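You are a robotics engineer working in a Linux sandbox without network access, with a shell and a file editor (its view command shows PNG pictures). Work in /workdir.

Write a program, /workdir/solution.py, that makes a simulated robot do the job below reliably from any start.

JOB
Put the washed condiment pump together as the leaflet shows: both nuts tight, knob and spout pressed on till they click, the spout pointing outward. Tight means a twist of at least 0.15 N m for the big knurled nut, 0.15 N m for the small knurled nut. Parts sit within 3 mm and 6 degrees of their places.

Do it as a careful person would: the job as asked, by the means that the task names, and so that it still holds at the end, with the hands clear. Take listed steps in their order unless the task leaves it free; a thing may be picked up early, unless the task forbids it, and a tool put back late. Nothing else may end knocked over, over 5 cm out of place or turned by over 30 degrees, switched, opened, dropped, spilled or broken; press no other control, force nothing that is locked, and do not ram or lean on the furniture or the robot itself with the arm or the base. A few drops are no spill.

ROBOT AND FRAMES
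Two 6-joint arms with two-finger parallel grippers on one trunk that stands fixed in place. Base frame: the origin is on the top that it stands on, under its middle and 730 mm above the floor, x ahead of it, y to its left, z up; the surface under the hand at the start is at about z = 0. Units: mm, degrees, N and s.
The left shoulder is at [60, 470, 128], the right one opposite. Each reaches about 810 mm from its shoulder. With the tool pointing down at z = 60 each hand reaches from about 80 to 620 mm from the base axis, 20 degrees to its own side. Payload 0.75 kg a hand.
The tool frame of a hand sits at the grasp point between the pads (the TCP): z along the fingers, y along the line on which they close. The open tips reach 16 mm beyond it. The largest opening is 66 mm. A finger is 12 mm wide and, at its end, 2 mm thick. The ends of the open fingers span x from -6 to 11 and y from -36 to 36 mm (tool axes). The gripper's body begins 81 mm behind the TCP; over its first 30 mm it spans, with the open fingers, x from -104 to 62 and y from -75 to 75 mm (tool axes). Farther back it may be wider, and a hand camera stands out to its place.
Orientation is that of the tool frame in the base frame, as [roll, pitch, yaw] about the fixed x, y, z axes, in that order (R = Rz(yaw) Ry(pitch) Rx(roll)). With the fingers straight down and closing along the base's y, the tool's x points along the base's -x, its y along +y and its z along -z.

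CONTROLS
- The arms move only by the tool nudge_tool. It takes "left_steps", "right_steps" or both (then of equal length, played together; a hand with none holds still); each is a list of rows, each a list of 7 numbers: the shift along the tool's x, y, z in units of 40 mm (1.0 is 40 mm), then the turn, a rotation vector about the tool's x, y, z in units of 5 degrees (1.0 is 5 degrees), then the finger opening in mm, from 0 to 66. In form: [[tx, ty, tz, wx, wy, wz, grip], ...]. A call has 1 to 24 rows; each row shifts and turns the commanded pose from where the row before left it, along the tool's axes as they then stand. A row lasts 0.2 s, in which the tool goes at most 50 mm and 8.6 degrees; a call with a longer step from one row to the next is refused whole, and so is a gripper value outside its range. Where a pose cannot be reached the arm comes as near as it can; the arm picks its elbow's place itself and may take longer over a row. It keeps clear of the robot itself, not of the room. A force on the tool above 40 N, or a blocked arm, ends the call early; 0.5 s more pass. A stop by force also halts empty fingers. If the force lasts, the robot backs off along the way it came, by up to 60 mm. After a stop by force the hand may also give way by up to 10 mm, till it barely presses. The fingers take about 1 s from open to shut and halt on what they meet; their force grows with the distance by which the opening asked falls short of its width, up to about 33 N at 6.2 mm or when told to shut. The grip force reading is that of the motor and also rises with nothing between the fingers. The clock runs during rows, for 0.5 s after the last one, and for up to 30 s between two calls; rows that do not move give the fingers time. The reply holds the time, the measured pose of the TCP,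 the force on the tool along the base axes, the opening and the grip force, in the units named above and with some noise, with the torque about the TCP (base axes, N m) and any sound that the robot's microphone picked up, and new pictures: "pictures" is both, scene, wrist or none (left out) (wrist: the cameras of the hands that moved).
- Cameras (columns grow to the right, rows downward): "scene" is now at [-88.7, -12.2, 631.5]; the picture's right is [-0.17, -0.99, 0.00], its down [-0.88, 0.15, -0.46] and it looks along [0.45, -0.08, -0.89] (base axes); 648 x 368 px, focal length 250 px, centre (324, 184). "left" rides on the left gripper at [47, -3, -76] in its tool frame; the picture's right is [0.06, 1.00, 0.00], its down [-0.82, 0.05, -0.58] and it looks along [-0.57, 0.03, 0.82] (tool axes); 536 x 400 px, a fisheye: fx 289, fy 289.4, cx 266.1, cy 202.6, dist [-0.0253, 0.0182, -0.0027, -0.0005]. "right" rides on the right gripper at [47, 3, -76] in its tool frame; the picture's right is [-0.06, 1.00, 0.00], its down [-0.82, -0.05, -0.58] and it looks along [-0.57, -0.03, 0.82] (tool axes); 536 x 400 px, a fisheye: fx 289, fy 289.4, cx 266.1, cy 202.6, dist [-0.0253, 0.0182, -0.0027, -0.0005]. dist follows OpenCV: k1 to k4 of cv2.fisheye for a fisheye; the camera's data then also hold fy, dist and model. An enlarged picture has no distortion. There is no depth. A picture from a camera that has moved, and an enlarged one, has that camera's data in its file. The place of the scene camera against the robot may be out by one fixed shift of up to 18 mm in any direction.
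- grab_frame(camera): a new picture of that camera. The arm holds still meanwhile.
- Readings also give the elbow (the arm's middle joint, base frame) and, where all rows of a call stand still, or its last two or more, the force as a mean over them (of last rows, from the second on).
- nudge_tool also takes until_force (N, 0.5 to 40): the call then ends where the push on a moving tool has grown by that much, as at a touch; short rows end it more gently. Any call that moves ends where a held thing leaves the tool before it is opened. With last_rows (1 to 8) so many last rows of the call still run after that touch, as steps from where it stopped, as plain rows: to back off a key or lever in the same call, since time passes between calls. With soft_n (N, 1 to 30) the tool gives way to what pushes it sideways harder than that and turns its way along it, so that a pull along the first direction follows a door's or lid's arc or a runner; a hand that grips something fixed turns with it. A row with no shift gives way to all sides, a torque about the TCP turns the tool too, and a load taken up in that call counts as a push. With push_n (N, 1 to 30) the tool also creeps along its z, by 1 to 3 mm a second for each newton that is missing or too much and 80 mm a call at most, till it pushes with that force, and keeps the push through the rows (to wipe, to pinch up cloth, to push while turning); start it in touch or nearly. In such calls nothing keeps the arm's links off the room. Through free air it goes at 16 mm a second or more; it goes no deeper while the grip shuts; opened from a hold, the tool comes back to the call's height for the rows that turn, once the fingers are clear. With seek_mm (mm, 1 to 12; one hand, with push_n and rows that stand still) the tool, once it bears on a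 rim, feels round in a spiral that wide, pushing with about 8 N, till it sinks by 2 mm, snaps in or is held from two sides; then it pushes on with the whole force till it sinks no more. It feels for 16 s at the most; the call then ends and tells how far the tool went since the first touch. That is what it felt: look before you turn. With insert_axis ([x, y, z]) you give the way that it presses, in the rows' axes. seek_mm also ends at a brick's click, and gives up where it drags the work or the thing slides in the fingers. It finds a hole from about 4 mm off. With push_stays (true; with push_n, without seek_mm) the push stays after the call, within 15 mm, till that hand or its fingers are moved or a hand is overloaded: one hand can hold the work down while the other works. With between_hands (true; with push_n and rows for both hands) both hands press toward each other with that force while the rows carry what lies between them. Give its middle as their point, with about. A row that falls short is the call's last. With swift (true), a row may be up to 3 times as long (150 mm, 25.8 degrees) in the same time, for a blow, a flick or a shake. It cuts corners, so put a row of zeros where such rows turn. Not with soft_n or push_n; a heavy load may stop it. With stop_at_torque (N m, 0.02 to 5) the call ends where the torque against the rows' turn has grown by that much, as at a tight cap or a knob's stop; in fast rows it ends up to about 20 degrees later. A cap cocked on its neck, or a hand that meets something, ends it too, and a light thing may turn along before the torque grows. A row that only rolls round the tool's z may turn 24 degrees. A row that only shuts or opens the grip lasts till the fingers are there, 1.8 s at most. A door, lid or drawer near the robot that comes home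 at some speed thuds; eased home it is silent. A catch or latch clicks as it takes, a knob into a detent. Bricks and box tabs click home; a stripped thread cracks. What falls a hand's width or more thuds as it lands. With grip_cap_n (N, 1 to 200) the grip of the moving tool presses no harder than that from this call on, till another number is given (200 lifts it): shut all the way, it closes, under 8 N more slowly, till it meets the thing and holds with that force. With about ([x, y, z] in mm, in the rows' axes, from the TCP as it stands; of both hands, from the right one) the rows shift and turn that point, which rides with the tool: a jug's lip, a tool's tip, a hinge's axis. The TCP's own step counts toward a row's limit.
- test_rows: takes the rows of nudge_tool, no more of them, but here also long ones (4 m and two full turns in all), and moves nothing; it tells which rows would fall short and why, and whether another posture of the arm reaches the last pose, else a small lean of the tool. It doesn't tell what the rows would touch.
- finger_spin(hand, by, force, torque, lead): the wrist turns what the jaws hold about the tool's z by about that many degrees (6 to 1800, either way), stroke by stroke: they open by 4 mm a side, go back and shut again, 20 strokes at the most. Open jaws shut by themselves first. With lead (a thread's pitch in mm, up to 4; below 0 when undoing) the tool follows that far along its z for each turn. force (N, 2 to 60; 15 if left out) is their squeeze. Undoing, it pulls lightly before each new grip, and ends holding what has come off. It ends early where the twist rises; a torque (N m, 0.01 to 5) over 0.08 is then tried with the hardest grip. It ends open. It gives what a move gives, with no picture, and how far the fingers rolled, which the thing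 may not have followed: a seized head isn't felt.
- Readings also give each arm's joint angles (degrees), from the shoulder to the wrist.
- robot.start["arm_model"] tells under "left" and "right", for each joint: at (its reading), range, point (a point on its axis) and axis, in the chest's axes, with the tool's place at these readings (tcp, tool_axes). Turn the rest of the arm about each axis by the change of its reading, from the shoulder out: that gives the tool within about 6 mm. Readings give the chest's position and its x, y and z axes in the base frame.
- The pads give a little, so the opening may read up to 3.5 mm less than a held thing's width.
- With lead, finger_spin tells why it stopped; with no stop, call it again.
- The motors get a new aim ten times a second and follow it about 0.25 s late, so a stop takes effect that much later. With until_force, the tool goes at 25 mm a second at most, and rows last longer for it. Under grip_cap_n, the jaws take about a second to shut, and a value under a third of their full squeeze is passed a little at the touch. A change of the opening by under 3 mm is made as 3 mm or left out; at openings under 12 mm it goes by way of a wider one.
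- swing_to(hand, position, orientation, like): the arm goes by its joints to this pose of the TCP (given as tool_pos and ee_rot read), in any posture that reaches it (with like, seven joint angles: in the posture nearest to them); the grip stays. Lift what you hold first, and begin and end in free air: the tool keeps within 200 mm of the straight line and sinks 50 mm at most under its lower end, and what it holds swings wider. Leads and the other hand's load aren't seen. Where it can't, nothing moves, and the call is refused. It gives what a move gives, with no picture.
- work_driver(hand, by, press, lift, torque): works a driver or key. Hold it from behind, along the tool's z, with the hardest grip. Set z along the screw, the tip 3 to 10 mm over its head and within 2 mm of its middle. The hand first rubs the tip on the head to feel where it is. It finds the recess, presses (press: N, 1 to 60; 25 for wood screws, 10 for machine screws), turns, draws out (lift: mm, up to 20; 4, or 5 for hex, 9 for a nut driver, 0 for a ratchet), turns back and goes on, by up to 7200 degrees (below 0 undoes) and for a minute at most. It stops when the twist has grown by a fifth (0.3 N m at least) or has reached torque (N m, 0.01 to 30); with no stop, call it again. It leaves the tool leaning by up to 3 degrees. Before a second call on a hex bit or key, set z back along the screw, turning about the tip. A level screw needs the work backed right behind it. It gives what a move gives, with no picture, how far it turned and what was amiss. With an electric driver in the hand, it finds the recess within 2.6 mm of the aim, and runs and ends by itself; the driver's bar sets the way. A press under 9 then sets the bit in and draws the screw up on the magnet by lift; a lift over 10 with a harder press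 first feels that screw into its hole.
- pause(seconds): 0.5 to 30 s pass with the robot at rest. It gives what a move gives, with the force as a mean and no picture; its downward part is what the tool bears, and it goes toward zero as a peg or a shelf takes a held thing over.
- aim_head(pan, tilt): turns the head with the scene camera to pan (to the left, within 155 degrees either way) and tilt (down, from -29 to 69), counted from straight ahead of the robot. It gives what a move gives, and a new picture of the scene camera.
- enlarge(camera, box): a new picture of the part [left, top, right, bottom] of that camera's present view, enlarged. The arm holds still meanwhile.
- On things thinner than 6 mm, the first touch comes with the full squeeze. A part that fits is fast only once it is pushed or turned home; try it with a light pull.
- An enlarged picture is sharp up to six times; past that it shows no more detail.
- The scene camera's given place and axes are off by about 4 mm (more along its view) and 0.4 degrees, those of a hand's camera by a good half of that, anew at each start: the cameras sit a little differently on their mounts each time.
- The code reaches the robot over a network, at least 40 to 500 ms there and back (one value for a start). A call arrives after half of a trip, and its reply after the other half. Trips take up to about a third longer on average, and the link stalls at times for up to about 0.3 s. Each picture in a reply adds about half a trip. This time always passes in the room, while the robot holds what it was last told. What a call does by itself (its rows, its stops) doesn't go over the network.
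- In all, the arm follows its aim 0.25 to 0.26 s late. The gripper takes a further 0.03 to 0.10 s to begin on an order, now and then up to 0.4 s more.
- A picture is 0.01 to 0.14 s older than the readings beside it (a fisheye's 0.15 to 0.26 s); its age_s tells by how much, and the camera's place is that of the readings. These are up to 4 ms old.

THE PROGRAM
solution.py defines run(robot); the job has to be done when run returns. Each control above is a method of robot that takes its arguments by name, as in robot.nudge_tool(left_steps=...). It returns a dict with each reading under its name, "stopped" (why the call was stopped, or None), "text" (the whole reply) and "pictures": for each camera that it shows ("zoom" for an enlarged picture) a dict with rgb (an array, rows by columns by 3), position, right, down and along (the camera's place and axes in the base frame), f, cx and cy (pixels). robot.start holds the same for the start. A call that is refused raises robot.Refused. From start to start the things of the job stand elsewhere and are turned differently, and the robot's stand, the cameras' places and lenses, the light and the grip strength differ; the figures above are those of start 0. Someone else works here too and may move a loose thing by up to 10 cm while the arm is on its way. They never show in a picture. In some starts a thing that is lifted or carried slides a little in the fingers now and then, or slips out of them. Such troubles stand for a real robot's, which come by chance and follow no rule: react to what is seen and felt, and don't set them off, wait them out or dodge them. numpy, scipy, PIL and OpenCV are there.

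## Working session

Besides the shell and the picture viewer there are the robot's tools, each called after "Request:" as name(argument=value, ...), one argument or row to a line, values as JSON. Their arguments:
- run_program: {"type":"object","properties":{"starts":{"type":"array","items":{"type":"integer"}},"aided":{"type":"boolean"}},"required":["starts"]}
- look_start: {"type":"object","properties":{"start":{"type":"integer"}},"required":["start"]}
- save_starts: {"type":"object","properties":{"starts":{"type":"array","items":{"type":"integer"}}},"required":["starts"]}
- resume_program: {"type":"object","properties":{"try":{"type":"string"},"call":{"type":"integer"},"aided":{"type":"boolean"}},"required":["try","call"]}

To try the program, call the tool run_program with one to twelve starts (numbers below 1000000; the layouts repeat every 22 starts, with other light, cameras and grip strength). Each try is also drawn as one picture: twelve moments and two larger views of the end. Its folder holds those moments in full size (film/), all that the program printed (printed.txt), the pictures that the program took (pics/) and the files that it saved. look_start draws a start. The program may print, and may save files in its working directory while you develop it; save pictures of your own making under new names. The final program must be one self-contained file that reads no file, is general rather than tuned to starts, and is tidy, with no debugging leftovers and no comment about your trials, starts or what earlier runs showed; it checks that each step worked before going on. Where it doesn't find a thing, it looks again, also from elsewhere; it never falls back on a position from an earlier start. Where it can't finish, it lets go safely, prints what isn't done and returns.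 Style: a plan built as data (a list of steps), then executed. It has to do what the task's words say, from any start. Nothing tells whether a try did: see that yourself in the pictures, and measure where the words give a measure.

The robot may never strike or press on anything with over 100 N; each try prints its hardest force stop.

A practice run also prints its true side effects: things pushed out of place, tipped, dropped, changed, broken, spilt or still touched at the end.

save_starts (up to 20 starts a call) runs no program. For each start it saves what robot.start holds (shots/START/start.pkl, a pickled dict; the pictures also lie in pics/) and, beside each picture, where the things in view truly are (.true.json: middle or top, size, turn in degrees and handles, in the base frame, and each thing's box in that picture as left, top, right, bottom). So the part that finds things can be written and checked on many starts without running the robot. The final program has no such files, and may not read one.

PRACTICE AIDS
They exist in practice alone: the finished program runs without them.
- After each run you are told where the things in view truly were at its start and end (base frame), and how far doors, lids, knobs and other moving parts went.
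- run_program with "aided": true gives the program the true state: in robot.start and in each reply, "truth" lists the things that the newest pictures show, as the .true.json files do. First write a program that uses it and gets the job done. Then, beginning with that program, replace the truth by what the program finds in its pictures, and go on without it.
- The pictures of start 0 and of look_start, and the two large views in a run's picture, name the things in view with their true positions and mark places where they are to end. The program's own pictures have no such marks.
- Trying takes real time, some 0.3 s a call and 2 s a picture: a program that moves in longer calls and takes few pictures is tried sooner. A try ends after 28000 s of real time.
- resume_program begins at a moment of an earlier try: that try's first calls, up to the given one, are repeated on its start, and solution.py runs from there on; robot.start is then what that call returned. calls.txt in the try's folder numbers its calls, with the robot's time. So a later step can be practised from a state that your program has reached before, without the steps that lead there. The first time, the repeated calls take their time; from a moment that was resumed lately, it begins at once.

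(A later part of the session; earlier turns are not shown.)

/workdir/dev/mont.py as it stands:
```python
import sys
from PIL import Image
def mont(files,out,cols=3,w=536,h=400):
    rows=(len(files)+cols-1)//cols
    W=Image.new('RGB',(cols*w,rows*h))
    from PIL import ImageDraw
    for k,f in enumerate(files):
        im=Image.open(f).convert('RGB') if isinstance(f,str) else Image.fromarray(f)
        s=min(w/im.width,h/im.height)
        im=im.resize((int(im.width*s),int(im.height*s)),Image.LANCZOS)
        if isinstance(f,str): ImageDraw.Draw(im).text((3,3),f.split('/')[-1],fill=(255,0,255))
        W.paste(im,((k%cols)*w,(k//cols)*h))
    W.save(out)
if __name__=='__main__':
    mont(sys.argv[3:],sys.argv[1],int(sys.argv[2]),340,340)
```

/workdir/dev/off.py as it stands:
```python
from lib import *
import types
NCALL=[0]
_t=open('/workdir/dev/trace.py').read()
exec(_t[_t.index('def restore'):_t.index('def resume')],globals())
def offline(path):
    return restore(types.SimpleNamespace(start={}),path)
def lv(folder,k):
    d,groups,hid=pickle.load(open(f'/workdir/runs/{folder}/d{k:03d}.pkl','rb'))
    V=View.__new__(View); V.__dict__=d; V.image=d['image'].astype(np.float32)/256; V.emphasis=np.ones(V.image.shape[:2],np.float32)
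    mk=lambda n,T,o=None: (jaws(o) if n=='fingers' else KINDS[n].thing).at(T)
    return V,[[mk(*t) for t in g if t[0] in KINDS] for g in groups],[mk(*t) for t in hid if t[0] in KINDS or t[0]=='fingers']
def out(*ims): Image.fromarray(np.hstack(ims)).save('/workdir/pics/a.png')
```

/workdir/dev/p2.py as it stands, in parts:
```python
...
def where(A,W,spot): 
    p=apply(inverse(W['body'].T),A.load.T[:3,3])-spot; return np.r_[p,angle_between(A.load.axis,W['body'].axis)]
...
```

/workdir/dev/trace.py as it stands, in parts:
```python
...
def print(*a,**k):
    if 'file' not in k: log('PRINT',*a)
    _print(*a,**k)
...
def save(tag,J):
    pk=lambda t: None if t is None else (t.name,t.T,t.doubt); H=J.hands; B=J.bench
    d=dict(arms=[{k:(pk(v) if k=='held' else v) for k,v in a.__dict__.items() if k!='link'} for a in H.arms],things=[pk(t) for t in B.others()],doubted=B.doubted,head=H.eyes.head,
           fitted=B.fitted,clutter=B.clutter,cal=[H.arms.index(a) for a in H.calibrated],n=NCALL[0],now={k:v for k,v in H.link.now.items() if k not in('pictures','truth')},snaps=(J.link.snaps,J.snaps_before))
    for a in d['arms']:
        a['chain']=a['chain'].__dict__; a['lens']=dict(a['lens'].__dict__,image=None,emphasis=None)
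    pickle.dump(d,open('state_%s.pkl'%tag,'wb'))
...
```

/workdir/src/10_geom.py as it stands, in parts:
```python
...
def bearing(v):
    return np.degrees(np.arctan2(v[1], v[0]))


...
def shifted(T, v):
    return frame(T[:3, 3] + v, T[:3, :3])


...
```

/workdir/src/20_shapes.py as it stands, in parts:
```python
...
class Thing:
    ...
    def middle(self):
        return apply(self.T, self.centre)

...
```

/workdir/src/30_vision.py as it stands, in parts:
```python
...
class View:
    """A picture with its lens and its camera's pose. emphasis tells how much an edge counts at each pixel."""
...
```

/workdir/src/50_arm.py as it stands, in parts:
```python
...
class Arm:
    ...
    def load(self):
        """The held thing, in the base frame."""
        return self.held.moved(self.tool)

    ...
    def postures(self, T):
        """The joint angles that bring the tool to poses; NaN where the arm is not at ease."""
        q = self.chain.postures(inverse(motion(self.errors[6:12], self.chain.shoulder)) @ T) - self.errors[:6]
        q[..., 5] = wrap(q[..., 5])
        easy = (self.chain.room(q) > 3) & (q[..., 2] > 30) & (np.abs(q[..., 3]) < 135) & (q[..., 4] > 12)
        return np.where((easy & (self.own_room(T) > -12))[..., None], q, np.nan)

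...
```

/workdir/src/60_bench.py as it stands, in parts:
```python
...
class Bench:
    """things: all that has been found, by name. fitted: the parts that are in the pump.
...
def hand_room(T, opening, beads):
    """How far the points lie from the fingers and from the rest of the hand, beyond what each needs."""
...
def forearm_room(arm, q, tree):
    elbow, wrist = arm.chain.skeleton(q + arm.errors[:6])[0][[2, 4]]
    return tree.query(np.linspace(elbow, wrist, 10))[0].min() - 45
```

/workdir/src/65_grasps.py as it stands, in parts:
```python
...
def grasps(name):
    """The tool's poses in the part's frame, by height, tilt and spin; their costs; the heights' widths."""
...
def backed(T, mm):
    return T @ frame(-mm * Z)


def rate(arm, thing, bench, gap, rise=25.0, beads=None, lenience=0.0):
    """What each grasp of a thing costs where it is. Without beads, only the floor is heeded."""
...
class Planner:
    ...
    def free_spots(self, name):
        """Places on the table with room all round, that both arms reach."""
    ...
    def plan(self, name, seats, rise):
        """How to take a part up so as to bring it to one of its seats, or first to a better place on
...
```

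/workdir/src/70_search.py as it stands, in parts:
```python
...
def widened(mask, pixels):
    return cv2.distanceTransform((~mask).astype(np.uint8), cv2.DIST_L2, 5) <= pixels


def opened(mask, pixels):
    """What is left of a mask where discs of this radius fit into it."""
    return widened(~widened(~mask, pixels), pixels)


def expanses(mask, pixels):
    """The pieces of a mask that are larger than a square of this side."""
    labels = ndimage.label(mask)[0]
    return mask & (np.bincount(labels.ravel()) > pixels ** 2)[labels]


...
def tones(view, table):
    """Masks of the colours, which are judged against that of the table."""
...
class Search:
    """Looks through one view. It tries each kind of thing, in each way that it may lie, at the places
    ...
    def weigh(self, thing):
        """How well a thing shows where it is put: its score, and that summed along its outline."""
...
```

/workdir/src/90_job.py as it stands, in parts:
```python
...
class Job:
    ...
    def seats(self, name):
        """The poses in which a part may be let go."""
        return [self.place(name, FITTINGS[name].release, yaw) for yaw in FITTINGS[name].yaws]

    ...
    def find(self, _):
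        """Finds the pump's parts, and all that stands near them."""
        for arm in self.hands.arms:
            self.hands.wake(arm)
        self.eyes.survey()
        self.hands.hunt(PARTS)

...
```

```bash
cd /workdir; ls runs/055_start14/pics; ls runs/053_start14/d0[5-7]*.jpg | head -30; python - <<'E'
import json,glob
for s in range(20):
    d=json.load(open(f'/workdir/shots/{s}/pics/000_scene.true.json'))['things']
    print(s,' '.join('%s:%d'%(o['name'].split()[0][:4]+o['name'].split()[-1][:3],o['tilt']) for o in d if any(k in o['name'] for k in('nut','collar','spring','knob','plate','plunger','spout'))))
E
```

```text
195_right.json
195_right.png
196_right.json
196_right.png
197_zoom.json
197_zoom.png
runs/053_start14/d050_pump.jpg
runs/053_start14/d051_fitted_plunger.jpg
runs/053_start14/d052_see_load_cover_plate.jpg
runs/053_start14/d053_pump.jpg
runs/053_start14/d054_see_load_cover_plate.jpg
runs/053_start14/d055_pump.jpg
runs/053_start14/d056_see_load_cover_plate.jpg
runs/053_start14/d057_pump.jpg
runs/053_start14/d058_see_load_cover_plate.jpg
runs/053_start14/d059_pump.jpg
runs/053_start14/d060_see_load_cover_plate.jpg
runs/053_start14/d061_pump.jpg
runs/053_start14/d062_fitted_cover_plate.jpg
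runs/053_start14/d063_close_look_small_nut.jpg
runs/053_start14/d064_close_look_small_nut.jpg
runs/053_start14/d065_see_load_small_nut.jpg
runs/053_start14/d066_find.jpg
runs/053_start14/d067_close_look_small_nut.jpg
runs/053_start14/d068_find.jpg
runs/053_start14/d069_close_look_small_nut.jpg
runs/053_start14/d070_close_look_small_nut.jpg
runs/053_start14/d071_see_load_small_nut.jpg
runs/053_start14/d072_pump.jpg
runs/053_start14/d073_see_load_small_nut.jpg
runs/053_start14/d074_pump.jpg
runs/053_start14/d075_see_load_small_nut.jpg
runs/053_start14/d076_pump.jpg
runs/053_start14/d077_see_load_small_nut.jpg
runs/053_start14/d078_pump.jpg
runs/053_start14/d079_fitted_small_nut.jpg
0 sprispr:0 plunplu:0 covepla:0 portcol:0 portcol:0 bignut:0 smalnut:0 plunkno:0 pumpspo:178
1 sprispr:0 plunplu:0 covepla:0 portcol:0 portcol:0 bignut:13 smalnut:0 plunkno:0 pumpspo:178
2 sprispr:0 plunplu:96 covepla:0 portcol:0 portcol:0 bignut:0 smalnut:0 plunkno:98 pumpspo:106
3 sprispr:0 plunplu:0 covepla:0 portcol:0 portcol:29 bignut:0 smalnut:0 plunkno:0 pumpspo:178
4 sprispr:0 plunplu:0 covepla:0 portcol:0 portcol:26 bignut:0 smalnut:0 plunkno:0 pumpspo:92
5 sprispr:0 plunplu:0 covepla:0 portcol:0 portcol:0 bignut:11 smalnut:0 plunkno:0 pumpspo:92
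6 sprispr:0 plunplu:0 covepla:0 portcol:0 portcol:0 bignut:0 smalnut:0 plunkno:0 pumpspo:178
7 sprispr:0 plunplu:0 covepla:0 portcol:0 portcol:0 bignut:0 smalnut:0 plunkno:0 pumpspo:92
8 sprispr:0 plunplu:0 covepla:0 portcol:0 portcol:0 bignut:0 smalnut:0 plunkno:0 pumpspo:92
9 sprispr:0 plunplu:96 covepla:0 portcol:24 portcol:28 bignut:0 smalnut:0 plunkno:0 pumpspo:111
10 sprispr:0 plunplu:0 covepla:0 portcol:26 portcol:0 bignut:0 smalnut:0 plunkno:0 pumpspo:92
11 sprispr:0 plunplu:0 covepla:0 portcol:0 portcol:0 bignut:0 smalnut:0 plunkno:0 pumpspo:178
12 sprispr:90 plunplu:0 covepla:0 portcol:0 portcol:0 bignut:0 smalnut:0 plunkno:0 pumpspo:92
13 sprispr:90 plunplu:0 covepla:0 portcol:0 portcol:28 bignut:0 smalnut:0 plunkno:0 pumpspo:178
14 sprispr:90 plunplu:0 covepla:0 portcol:0 portcol:0 bignut:0 smalnut:0 plunkno:0 pumpspo:79
15 sprispr:0 plunplu:0 covepla:0 portcol:0 portcol:0 bignut:0 smalnut:0 plunkno:0 pumpspo:92
16 sprispr:0 plunplu:0 covepla:0 portcol:0 portcol:0 bignut:15 smalnut:0 plunkno:0 pumpspo:178
17 sprispr:0 plunplu:0 covepla:0 portcol:0 portcol:0 bignut:0 smalnut:0 plunkno:0 pumpspo:92
18 sprispr:90 plunplu:96 covepla:0 portcol:28 portcol:0 bignut:0 smalnut:0 plunkno:0 pumpspo:178
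19 sprispr:0 plunplu:0 covepla:0 portcol:0 bignut:0 smalnut:0 plunkno:0 pumpspo:92
```

```bash
cd /workdir; cat > dev/t48.py <<'E'
from off import *
import glob
ims=[np.array(Image.open(f).convert('RGB')) for k in (63,64,65,69,70,71) for f in glob.glob(f'/workdir/runs/053_start14/d{k:03d}_*.jpg')]
print([i.shape for i in ims])
ims=[cv2.resize(i,(420,420)) for i in ims]
Image.fromarray(np.vstack([np.hstack(ims[:3]),np.hstack(ims[3:])])).save('/workdir/pics/a.png')
E
python dev/t48.py
```

```text
[(536, 536, 3), (536, 536, 3), (536, 536, 3), (536, 536, 3), (536, 536, 3), (536, 536, 3)]
```

View /workdir/pics/a.png

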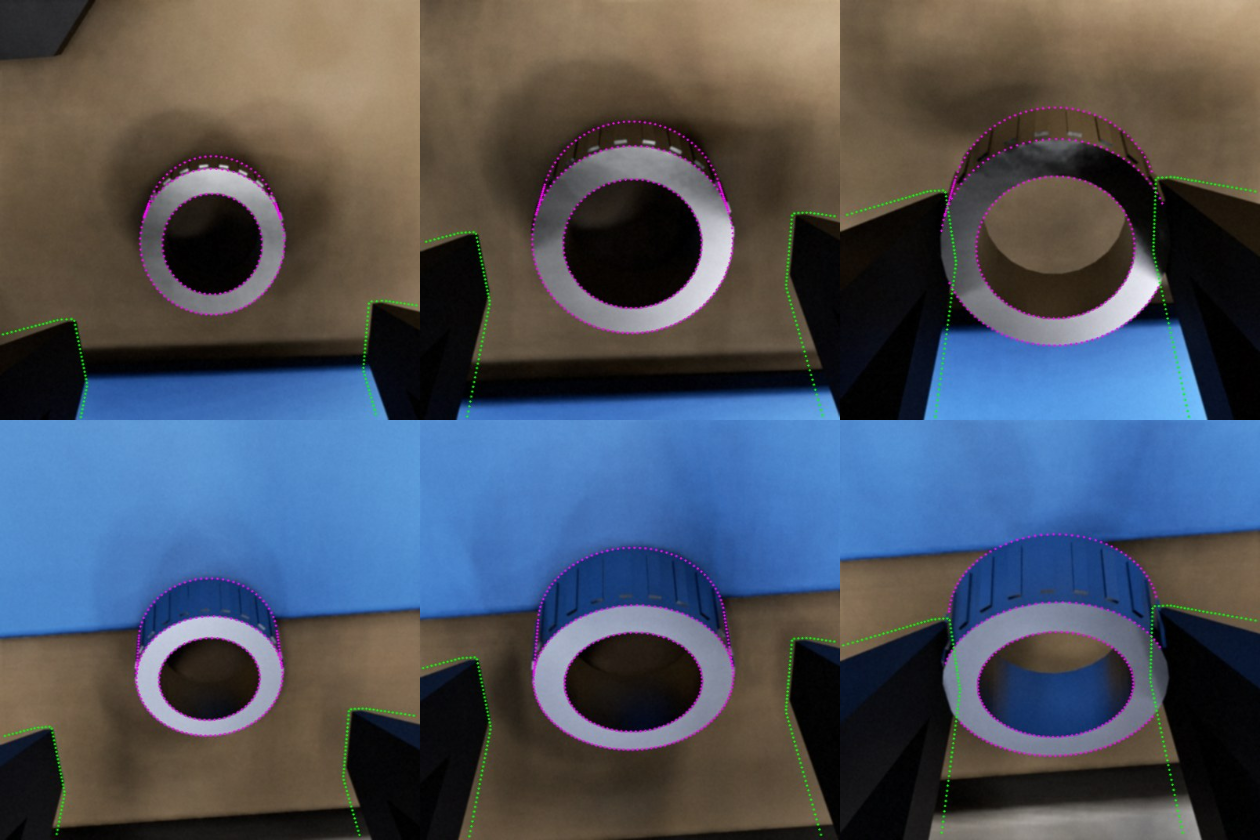

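```bash
cd /workdir; export OMP_NUM_THREADS=1 OPENBLAS_NUM_THREADS=1; cat dev/lib.py | head -60; cat > dev/t49.py <<'E'
from off import *
import glob
for f in sorted(glob.glob('/workdir/runs/0[45]*/state_1.pkl')):
    d=pickle.load(open(f,'rb')); L=[t for t in d['things'] if 'leaf' in t[0]]
    print(f.split('/')[3],[ (KINDS[t[0]].thing.at(t[1]).middle.round(0).tolist(), round(float(bearing(t[1][:3,1]))-90)) for t in sorted(L,key=lambda t:t[1][1,3])])
E
python dev/t49.py 2>&1 | tail -50
```

```text
import glob, pickle, json, sys, os, time
for _f in sorted(glob.glob('/workdir/src/[0-9]*.py')):
    exec(compile(open(_f).read(), _f, 'exec'), globals())
from PIL import Image
sys.path.insert(0,'/workdir/dev')
from mont import mont
np.set_printoptions(precision=2,suppress=True,linewidth=170)
def draw(view, things, hiders=(), up=1, crop=None, color=(255,0,255), spacing=4.0, base=None):
    im=np.clip(view.image,0,255).astype(np.uint8) if base is None else base
    _,px,_=view.outline(things,hiders,spacing)
    o=np.zeros(2)
    if crop is not None and len(px):
        lo=np.maximum(px.min(0)-crop,0).astype(int); hi=(px.max(0)+crop).astype(int)
        im=im[lo[1]:hi[1],lo[0]:hi[0]]; o=lo
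    im=cv2.resize(im,None,fx=up,fy=up,interpolation=cv2.INTER_CUBIC)
    for p in px:
        q=((p-o+0.5)*up-0.5)*16
        cv2.circle(im,(int(q[0]),int(q[1])),14,color,-1,cv2.LINE_AA,4)
    return im
def survey_rec(s):
    d=glob.glob(f'/workdir/runs/00[78]_start{s}')[0]
    L=pickle.load(open(d+'/rec.pkl','rb'))
    truth={}
    for n,k,r in L:
        for o in r.get('truth',[]) or []: truth[(o['name'],tuple(o['centre']))]=o
    scene=[r for n,k,r in L if n=='aim_head'][0]['pictures']['scene']
    zooms=[r['pictures']['zoom'] for n,k,r in L if n=='enlarge']
    return scene,zooms,list(truth.values())
def mosaic_of(scene,zooms):
    tiles=[]
    for z in zooms[:9]:
        k=z['f']/scene['f']; u=int(round(scene['cx']-z['cx']/k)); v=int(round(scene['cy']-z['cy']/k))
        ref=scene['rgb'][v:v+92,u:u+162].astype(np.float32); small=cv2.resize(z['rgb'],(162,92),interpolation=cv2.INTER_AREA).astype(np.float32)
        ok=(ref.max(2)<240)&(ref.min(2)>30)
        g=np.median(ref[ok]/np.maximum(small[ok],1),axis=0)
        tiles.append(np.clip(z['rgb']*g,0,255).astype(np.uint8))
    M=np.vstack([np.hstack(tiles[3*i:3*i+3]) for i in range(3)])
    return dict(zooms[0],rgb=M)

def load_view(run,k):
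    d,groups,hid=pickle.load(open(glob.glob(f'/workdir/runs/{run:03d}_*/d{k:03d}.pkl')[0],'rb'))
    V=View.__new__(View); V.__dict__=d; V.image=d['image'].astype(np.float32)/256; V.emphasis=np.ones(V.image.shape[:2],np.float32)
    mk=lambda n,T,o=None: (jaws(o) if n=='fingers' else KINDS[n].thing).at(T)
    return V,[[mk(*t) for t in g if t[0] in KINDS] for g in groups],[mk(*t) for t in hid if t[0] in KINDS or t[0]=='fingers']
042_start0 [([590.0, -170.0, 131.0], -1), ([591.0, 543.0, 131.0], 1)]
043_start0 [([590.0, -170.0, 131.0], -1), ([591.0, 543.0, 131.0], 1)]
046_start1 [([539.0, -189.0, 131.0], -1), ([537.0, 539.0, 131.0], 0)]
046_start12 [([589.0, -163.0, 131.0], 2), ([589.0, 541.0, 131.0], 0)]
046_start2 [([596.0, -163.0, 131.0], -1), ([589.0, 541.0, 131.0], 0)]
048_start1 [([539.0, -189.0, 131.0], -1), ([537.0, 539.0, 131.0], 0)]
048_start12 [([589.0, -163.0, 131.0], 2), ([589.0, 541.0, 131.0], 0)]
048_start2 [([596.0, -163.0, 131.0], -1), ([589.0, 541.0, 131.0], 0)]
048_start3 [([544.0, -230.0, 131.0], -2), ([540.0, 492.0, 131.0], 1)]
048_start4 [([561.0, -176.0, 131.0], -2), ([591.0, 542.0, 131.0], 1)]
048_start5 [([573.0, -71.0, 131.0], 1), ([589.0, 540.0, 131.0], 0)]
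049_start1 [([539.0, -189.0, 131.0], -1), ([538.0, 539.0, 131.0], 0)]
049_start12 [([589.0, -163.0, 131.0], 2), ([589.0, 541.0, 131.0], 0)]
049_start19 [([582.0, -194.0, 131.0], -1), ([591.0, 542.0, 131.0], 1)]
049_start2 [([597.0, -162.0, 131.0], -1), ([590.0, 541.0, 131.0], 0)]
049_start3 [([544.0, -230.0, 131.0], -2), ([540.0, 492.0, 131.0], 1)]
049_start4 [([561.0, -175.0, 131.0], -2), ([591.0, 543.0, 131.0], 1)]
049_start5 [([573.0, -71.0, 131.0], 1), ([589.0, 540.0, 131.0], 0)]
050_start10 [([567.0, -153.0, 131.0], 0), ([591.0, 543.0, 131.0], 1)]
050_start11 [([597.0, -162.0, 131.0], 1), ([590.0, 542.0, 131.0], 1)]
050_start13 [([582.0, -136.0, 131.0], -2), ([592.0, 542.0, 131.0], 1)]
050_start6 [([588.0, -170.0, 131.0], 0), ([589.0, 540.0, 131.0], 0)]
050_start7 [([588.0, -177.0, 131.0], -1), ([589.0, 541.0, 131.0], 0)]
050_start8 [([593.0, -191.0, 131.0], 1), ([590.0, 541.0, 131.0], 0)]
050_start9 [([580.0, -176.0, 131.0], 0), ([589.0, 541.0, 131.0], 0)]
051_start10 [([568.0, -152.0, 131.0], 0), ([592.0, 543.0, 131.0], 1)]
051_start14 [([585.0, -176.0, 131.0], -4), ([591.0, 542.0, 131.0], 1)]
051_start15 [([588.0, -196.0, 131.0], -2), ([590.0, 541.0, 131.0], 0)]
051_start16 [([594.0, -170.0, 131.0], -1), ([594.0, 544.0, 131.0], 1)]
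051_start28 [([589.0, -170.0, 131.0], 0), ([591.0, 542.0, 131.0], 1)]
051_start29 [([588.0, -177.0, 131.0], -1), ([589.0, 541.0, 131.0], 0)]
051_start31 [([583.0, -176.0, 131.0], -1), ([592.0, 543.0, 131.0], 1)]
051_start41 [([591.0, -202.0, 131.0], 0), ([596.0, 546.0, 131.0], 2)]
053_start10 [([568.0, -154.0, 131.0], 0), ([592.0, 543.0, 131.0], 1)]
053_start14 [([731.0, -172.0, 131.0], -4), ([591.0, 543.0, 131.0], 1)]
053_start17 [([589.0, -170.0, 131.0], 0), ([589.0, 540.0, 131.0], 0)]
053_start18 [([591.0, -170.0, 131.0], 0), ([590.0, 542.0, 131.0], 0)]
053_start24 [([596.0, -163.0, 131.0], -1), ([591.0, 542.0, 131.0], 1)]
053_start29 [([588.0, -177.0, 131.0], -1), ([589.0, 541.0, 131.0], 0)]
053_start47 [([542.0, -231.0, 131.0], -2), ([539.0, 490.0, 131.0], 0)]
053_start53 [([582.0, -176.0, 131.0], 0), ([590.0, 542.0, 131.0], 0)]
```

```bash
cd /workdir; export OMP_NUM_THREADS=1 OPENBLAS_NUM_THREADS=1; ls runs/053_start14/pics | head -12; cat runs/053_start14/pics/001_scene.json 2>/dev/null; cat src/30_vision.py | sed -n 1,135p
```

```text
000_left.json
000_left.png
000_right.json
000_right.png
000_scene.json
000_scene.png
005_scene.json
005_scene.png
006_zoom.json
006_zoom.png
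007_zoom.json
007_zoom.png
# ---------------------------------------------------------------------------
# Pictures, and fitting shapes to their edges.
# ---------------------------------------------------------------------------

Fit = namedtuple("Fit", "move share count information")


def doubled(normals):
    return np.c_[normals[:, 0] ** 2 - normals[:, 1] ** 2, 2 * normals.prod(1)].astype(np.float32)


def lattice(reach, stride):
    """A square grid of shifts in a picture."""
    k = np.arange(-int(reach / stride + 1), int(reach / stride + 1) + 1) * stride
    return np.dstack(np.meshgrid(k, k))


class View:
    """A picture with its lens and its camera's pose. emphasis tells how much an edge counts at each pixel."""

    def __init__(self, picture, T=None):
        self.image = cv2.GaussianBlur(picture["rgb"].astype(np.float32), (0, 0), 0.8)
        self.size = vec(*self.image.shape[1::-1])
        self.focal = vec(picture["f"], picture.get("fy", picture["f"]))
        self.centre = vec(picture["cx"], picture["cy"]) - 0.5
        self.dist = picture.get("dist")
        axes = np.c_[picture["right"], picture["down"], picture["along"]]
        self.told = frame(picture["position"], Rotation.from_matrix(axes).as_matrix())
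        self.T = self.told if T is None else T
        self.emphasis = np.ones(self.image.shape[:2], np.float32)
        self.fields = {}

    @property
    def eye(self):
        return self.T[:3, 3]

    def project(self, points):
        p = (np.atleast_2d(points) - self.eye) @ self.T[:3, :3]
        if self.dist is None:
            return p[:, :2] / np.maximum(p[:, 2:], 1e-3) * self.focal + self.centre
        r = np.maximum(norm(p[:, :2], axis=1), 1e-9)
        theta = np.arctan2(r, p[:, 2])
        bent = theta * np.polyval([*self.dist[::-1], 1], np.minimum(theta, 1.3) ** 2)
        return p[:, :2] * (bent / r)[:, None] * self.focal + self.centre

    def rays(self, pixels):
        p = (np.atleast_2d(pixels) - self.centre) / self.focal
        if self.dist is not None:
            bent = theta = np.maximum(norm(p, axis=1), 1e-9)
            for _ in range(4):
                theta = bent / np.polyval([*self.dist[::-1], 1], theta ** 2)
            p = p * (np.tan(theta) / bent)[:, None]
        return unit(np.c_[p, np.ones(len(p))]) @ self.T[:3, :3].T

    def on_level(self, pixels, z):
        d = self.rays(pixels)
        return self.eye + d * ((z - self.eye[2]) / np.minimum(d[:, 2], -1e-3))[:, None]

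    def scale(self, point):
        """Pixels per mm at a point."""
        return self.focal[0] / norm(point - self.eye)

    def inside(self, pixels, margin=3):
        return ((pixels >= margin) & (pixels <= self.size - 1 - margin)).all(1)

    def sample(self, pixels, image=None):
        grid = np.atleast_3d(pixels).astype(np.float32) if pixels.ndim > 2 else pixels[None].astype(np.float32)
        values = cv2.remap(self.image if image is None else image, grid, None, cv2.INTER_LINEAR,
                           borderMode=cv2.BORDER_REPLICATE)
        return values if pixels.ndim > 2 else values[0]

    def outline(self, things, hiders=(), spacing=4.0):
        """Visible edge points of the things: in space, in the picture, and their normals there."""
        pieces = []
        for thing in things:
            points, tangents = thing.edges(self.eye, spacing / self.scale(thing.T[:3, 3]))
            seen = self.inside(self.project(points))
            for other in things:
                if other is not thing:
                    seen &= ~other.hides(points, self.eye)
            for other in hiders:
                seen &= ~other.hides(points, self.eye, 1.0)
            pieces.append((points[seen], tangents[seen]))
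        points, tangents = joined(pieces)
        pixels = self.project(points)
        along = self.project(points + 0.1 * tangents) - pixels
        return points, pixels, unit(along)[:, ::-1] * (1, -1)

    def seek_edges(self, pixels, normals, reach):
        """For each point the way along its normal to the likeliest edge, and that edge's weight."""
        k = np.arange(-reach - 1.5, reach + 1.6, 0.5)
        line = pixels[:, None] + k[None, :, None] * normals[:, None]
        aside = (normals[:, ::-1] * (1.5, -1.5))[:, None]
        strips = [self.sample(line + s * aside) for s in (-1, 0, 1)]
        profile = sum(strips) / 3
        slope = norm(profile[:, 4:] - profile[:, :-4], axis=2) / 2
        sideways = norm(strips[2] - strips[0], axis=2)[:, 3:-3] / 3
        before, here, after = slope[:, :-2], slope[:, 1:-1], slope[:, 2:]
        strength = here / (here + 8.0) * ((here > before) & (here >= after) & (here > 2 * sideways) & (here > 2))
        strength, k = strength * self.sample(line[:, 3:-3], self.emphasis), k[3:-3]
        best = np.argmax(strength * np.exp(-0.5 * (k / reach) ** 2), axis=1)
        pick = np.arange(len(pixels)), best
        curve = np.minimum(before[pick] - 2 * here[pick] + after[pick], -1e-6)
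        return k[best] + 0.25 * (before[pick] - after[pick]) / curve, strength[pick]

    def field(self, blur):
        """Edge direction (doubled angle) times strength, spread by a blur."""
        if not self.fields:
            gx, gy = (cv2.Sobel(self.image, cv2.CV_32F, *d, scale=1 / 8) for d in ((1, 0), (0, 1)))
            a, b = (gx * gx - gy * gy).sum(2), 2 * (gx * gy).sum(2)
            power = np.hypot(a, b) + 1e-6
            slope, half = np.sqrt(power), np.arctan2(b, a) / 2
            here = np.dstack(np.meshgrid(np.arange(self.size[0]), np.arange(self.size[1])))
            step = np.dstack([np.cos(half), np.sin(half)])
            crest = (slope >= self.sample(here + step, slope)) & (slope > self.sample(here - step, slope))
            weight = crest * power / (power + 36.0) * (slope > 2.5) * self.emphasis
            self.fields[0] = (np.dstack([a, b]) * (weight / power)[..., None]).astype(np.float32)
        if blur not in self.fields:
            wide = cv2.GaussianBlur(self.fields[0], (0, 0), blur) * (2.5 * blur)
            self.fields[blur] = wide / np.maximum(norm(wide, axis=2, keepdims=True), 1)
        return self.fields[blur]

    def slide(self, pixels, normals, reach, blur=1.5):
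        """How well an outline lies on edges for each shift within reach: (scores, shifts)."""
        spots, shifts = np.round(pixels).astype(int), lattice(reach, max(1, int(blur)))
        low, high = spots.min(0) + shifts.min(), spots.max(0) + shifts.max() + 1
        patch = np.zeros((*(high - low)[::-1], 2), np.float32)
        a, b = np.maximum(low, 0), np.minimum(high, self.size.astype(int))
        patch[a[1] - low[1]:b[1] - low[1], a[0] - low[0]:b[0] - low[0]] = self.field(blur)[a[1]:b[1], a[0]:b[0]]
        pitch = (1, patch.shape[1])
        found = patch.view(np.complex64).take(((spots - low) @ pitch)[:, None] + (shifts @ pitch).ravel())
        scores = (doubled(normals).view(np.complex64).conj().T @ found).real / len(spots)
        return scores.reshape(shifts.shape[:2]), shifts

    def agreement(self, things, hiders=(), blur=1.5):
```

```bash
cd /workdir; export OMP_NUM_THREADS=1 OPENBLAS_NUM_THREADS=1; cat runs/053_start14/pics/005_scene.json; echo; cat > dev/t50.py <<'E'
from off import *
import glob
def pic(f):
    d=json.load(open(f[:-4]+'.json')); return dict(d,rgb=np.array(Image.open(f).convert('RGB')),f=d.get('f',d.get('focal_px')))
for run in sys.argv[1:]:
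    f=sorted(glob.glob(f'/workdir/runs/{run}/pics/*_scene.png'))[1]
    V=View(pic(f)); V.T=pickle.load(open(f'/workdir/runs/{run}/state_1.pkl','rb'))['head']; o=[]
    for w in (1,0.3):
        B=Bench(); S=Search(V,B,UPRIGHTS+STAND)
        S.edges=S.edges*np.where(widened(expanses(opened(S.tones['table'],2),S.px(40)),4),1,w).astype(np.float32)[...,None]
        r=S.find([KINDS[n] for n in LEAFLETS],0.2)
        o.append([(t.middle[:2].round(0).tolist(),round(float(Search.weigh(Search.__new__(Search).__class__ and (setattr(S,'bench',Bench()) or S),t).score),2)) for t in sorted(r,key=lambda t:t.middle[1])])
    print(run,*o,flush=True)
E
python dev/t50.py 053_start14 051_start14 053_start18 053_start47 049_start1 049_start5 051_start41 2>&1 | tail -20
```

```text
{"position": [-87.4, -10.2, 632.3], "right": [-0.1396, -0.9902, 0.0], "down": [-0.8743, 0.1233, -0.4695], "along": [0.4649, -0.0656, -0.8829], "f": 268.7, "cx": 324.0, "cy": 184.0, "age_s": 0.029}
053_start14 [([731.0, -172.0], 0.48), ([591.0, 543.0], 0.72)] [([586.0, -176.0], 0.43), ([591.0, 543.0], 0.5)]
051_start14 [([585.0, -176.0], 0.59), ([591.0, 542.0], 0.72)] [([585.0, -176.0], 0.43), ([591.0, 542.0], 0.51)]
053_start18 [([591.0, -170.0], 0.75), ([590.0, 542.0], 0.82)] [([591.0, -170.0], 0.59), ([590.0, 542.0], 0.54)]
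053_start47 [([542.0, -231.0], 0.73), ([539.0, 490.0], 0.75)] [([542.0, -231.0], 0.58), ([539.0, 490.0], 0.49)]
049_start1 [([539.0, -189.0], 0.62), ([538.0, 539.0], 0.78)] [([539.0, -189.0], 0.45), ([538.0, 539.0], 0.64)]
049_start5 [([573.0, -71.0], 0.71), ([589.0, 540.0], 0.79)] [([573.0, -71.0], 0.59), ([589.0, 540.0], 0.44)]
051_start41 [([591.0, -202.0], 0.6), ([596.0, 546.0], 0.65)] [([587.0, -194.0], 0.36), ([592.0, 543.0], 0.43)]
```

```bash
cd /workdir; export OMP_NUM_THREADS=1 OPENBLAS_NUM_THREADS=1; sed -i 's/for w in (1,0.3)/for w in (0.3,)/' dev/t50.py; python dev/t50.py $(cd runs; ls -d 042* 049* 050* 051* 053*) 2>&1 | tail -40; cat > dev/t51.py <<'E'
from off import *
J=offline('053_start18/state_3.pkl'); P=J.planner; t=J.bench.things['plunger']; print(t.middle,t.axis)
beads=J.bench.beads('plunger')
for arm in P.arms:
    poses,costs,w=grasps('plunger'); Ts=t.T@poses; q=arm.postures(Ts)
    print(arm.side,'grasps',np.isfinite(costs).sum(),'reach',(np.isfinite(costs)&np.isfinite(q).all(-1)).sum())
    c=rate(arm,t,J.bench,8); print(' floor only',np.isfinite(c).sum(),c.min())
    c2=rate(arm,t,J.bench,8,25,beads); print(' beads',np.isfinite(c2).sum(),c2.min())
    for idx in sorted(zip(*np.nonzero(np.isfinite(c))),key=lambda i:c[i])[:6]:
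        print('  ',idx,'%.1f'%c[idx],q[idx].round(0),forearm_room(arm,q[idx],cKDTree(beads)).round(0),[hand_room(T,28,beads).round(0) for T in (Ts[idx],shifted(Ts[idx],25*Z),backed(Ts[idx],55))])
print(P.plan('plunger',J.seats('plunger'),48)[0].cost,P.free_spots('plunger'))
E
python dev/t51.py
```

```text
042_start0 [([590.0, -170.0], 0.46), ([591.0, 543.0], 0.51)]
049_start1 [([539.0, -189.0], 0.45), ([538.0, 539.0], 0.64)]
049_start12 [([589.0, -163.0], 0.5), ([589.0, 541.0], 0.5)]
049_start19 [([582.0, -194.0], 0.44), ([591.0, 542.0], 0.45)]
049_start2 [([597.0, -162.0], 0.5), ([590.0, 541.0], 0.45)]
049_start3 [([544.0, -230.0], 0.42), ([540.0, 492.0], 0.41)]
049_start4 [([561.0, -175.0], 0.49), ([591.0, 543.0], 0.43)]
049_start5 [([573.0, -71.0], 0.59), ([589.0, 540.0], 0.44)]
050_start10 [([567.0, -153.0], 0.43), ([591.0, 543.0], 0.38)]
050_start11 [([597.0, -162.0], 0.47), ([590.0, 542.0], 0.56)]
050_start13 [([582.0, -136.0], 0.39), ([592.0, 542.0], 0.36)]
050_start6 [([588.0, -170.0], 0.52), ([589.0, 540.0], 0.38)]
050_start7 [([588.0, -177.0], 0.45), ([589.0, 541.0], 0.49)]
050_start8 [([593.0, -191.0], 0.49), ([589.0, 541.0], 0.51)]
050_start9 [([580.0, -176.0], 0.44), ([589.0, 541.0], 0.45)]
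051_start10 [([568.0, -153.0], 0.42), ([592.0, 543.0], 0.36)]
051_start14 [([585.0, -176.0], 0.43), ([591.0, 542.0], 0.51)]
051_start15 [([588.0, -196.0], 0.53), ([590.0, 541.0], 0.57)]
051_start16 [([594.0, -173.0], 0.38), ([594.0, 544.0], 0.49)]
051_start28 [([589.0, -170.0], 0.6), ([591.0, 542.0], 0.45)]
051_start29 [([588.0, -177.0], 0.46), ([589.0, 541.0], 0.61)]
051_start31 [([583.0, -176.0], 0.41), ([592.0, 543.0], 0.32)]
051_start41 [([587.0, -194.0], 0.36), ([592.0, 543.0], 0.43)]
053_start10 [([568.0, -153.0], 0.42), ([592.0, 543.0], 0.36)]
053_start14 [([586.0, -176.0], 0.43), ([591.0, 543.0], 0.5)]
053_start17 [([589.0, -170.0], 0.46), ([589.0, 540.0], 0.38)]
053_start18 [([591.0, -170.0], 0.59), ([590.0, 542.0], 0.54)]
053_start24 [([596.0, -163.0], 0.51), ([591.0, 542.0], 0.58)]
053_start29 [([588.0, -177.0], 0.47), ([589.0, 541.0], 0.63)]
053_start47 [([542.0, -231.0], 0.58), ([539.0, 490.0], 0.49)]
053_start53 [([582.0, -176.0], 0.37), ([590.0, 542.0], 0.3)]
[583.45 149.56  11.5 ] [ 0.99  0.02 -0.12]
right grasps 1872 reach 0
 floor only 0 inf
 beads 0 inf
left grasps 1872 reach 0
 floor only 0 inf
 beads 0 inf
inf [array([150., -30.,   0.]), array([150.,  60.,   0.]), array([240., -60.,   0.]), array([ 120., -120.,    0.])]
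```

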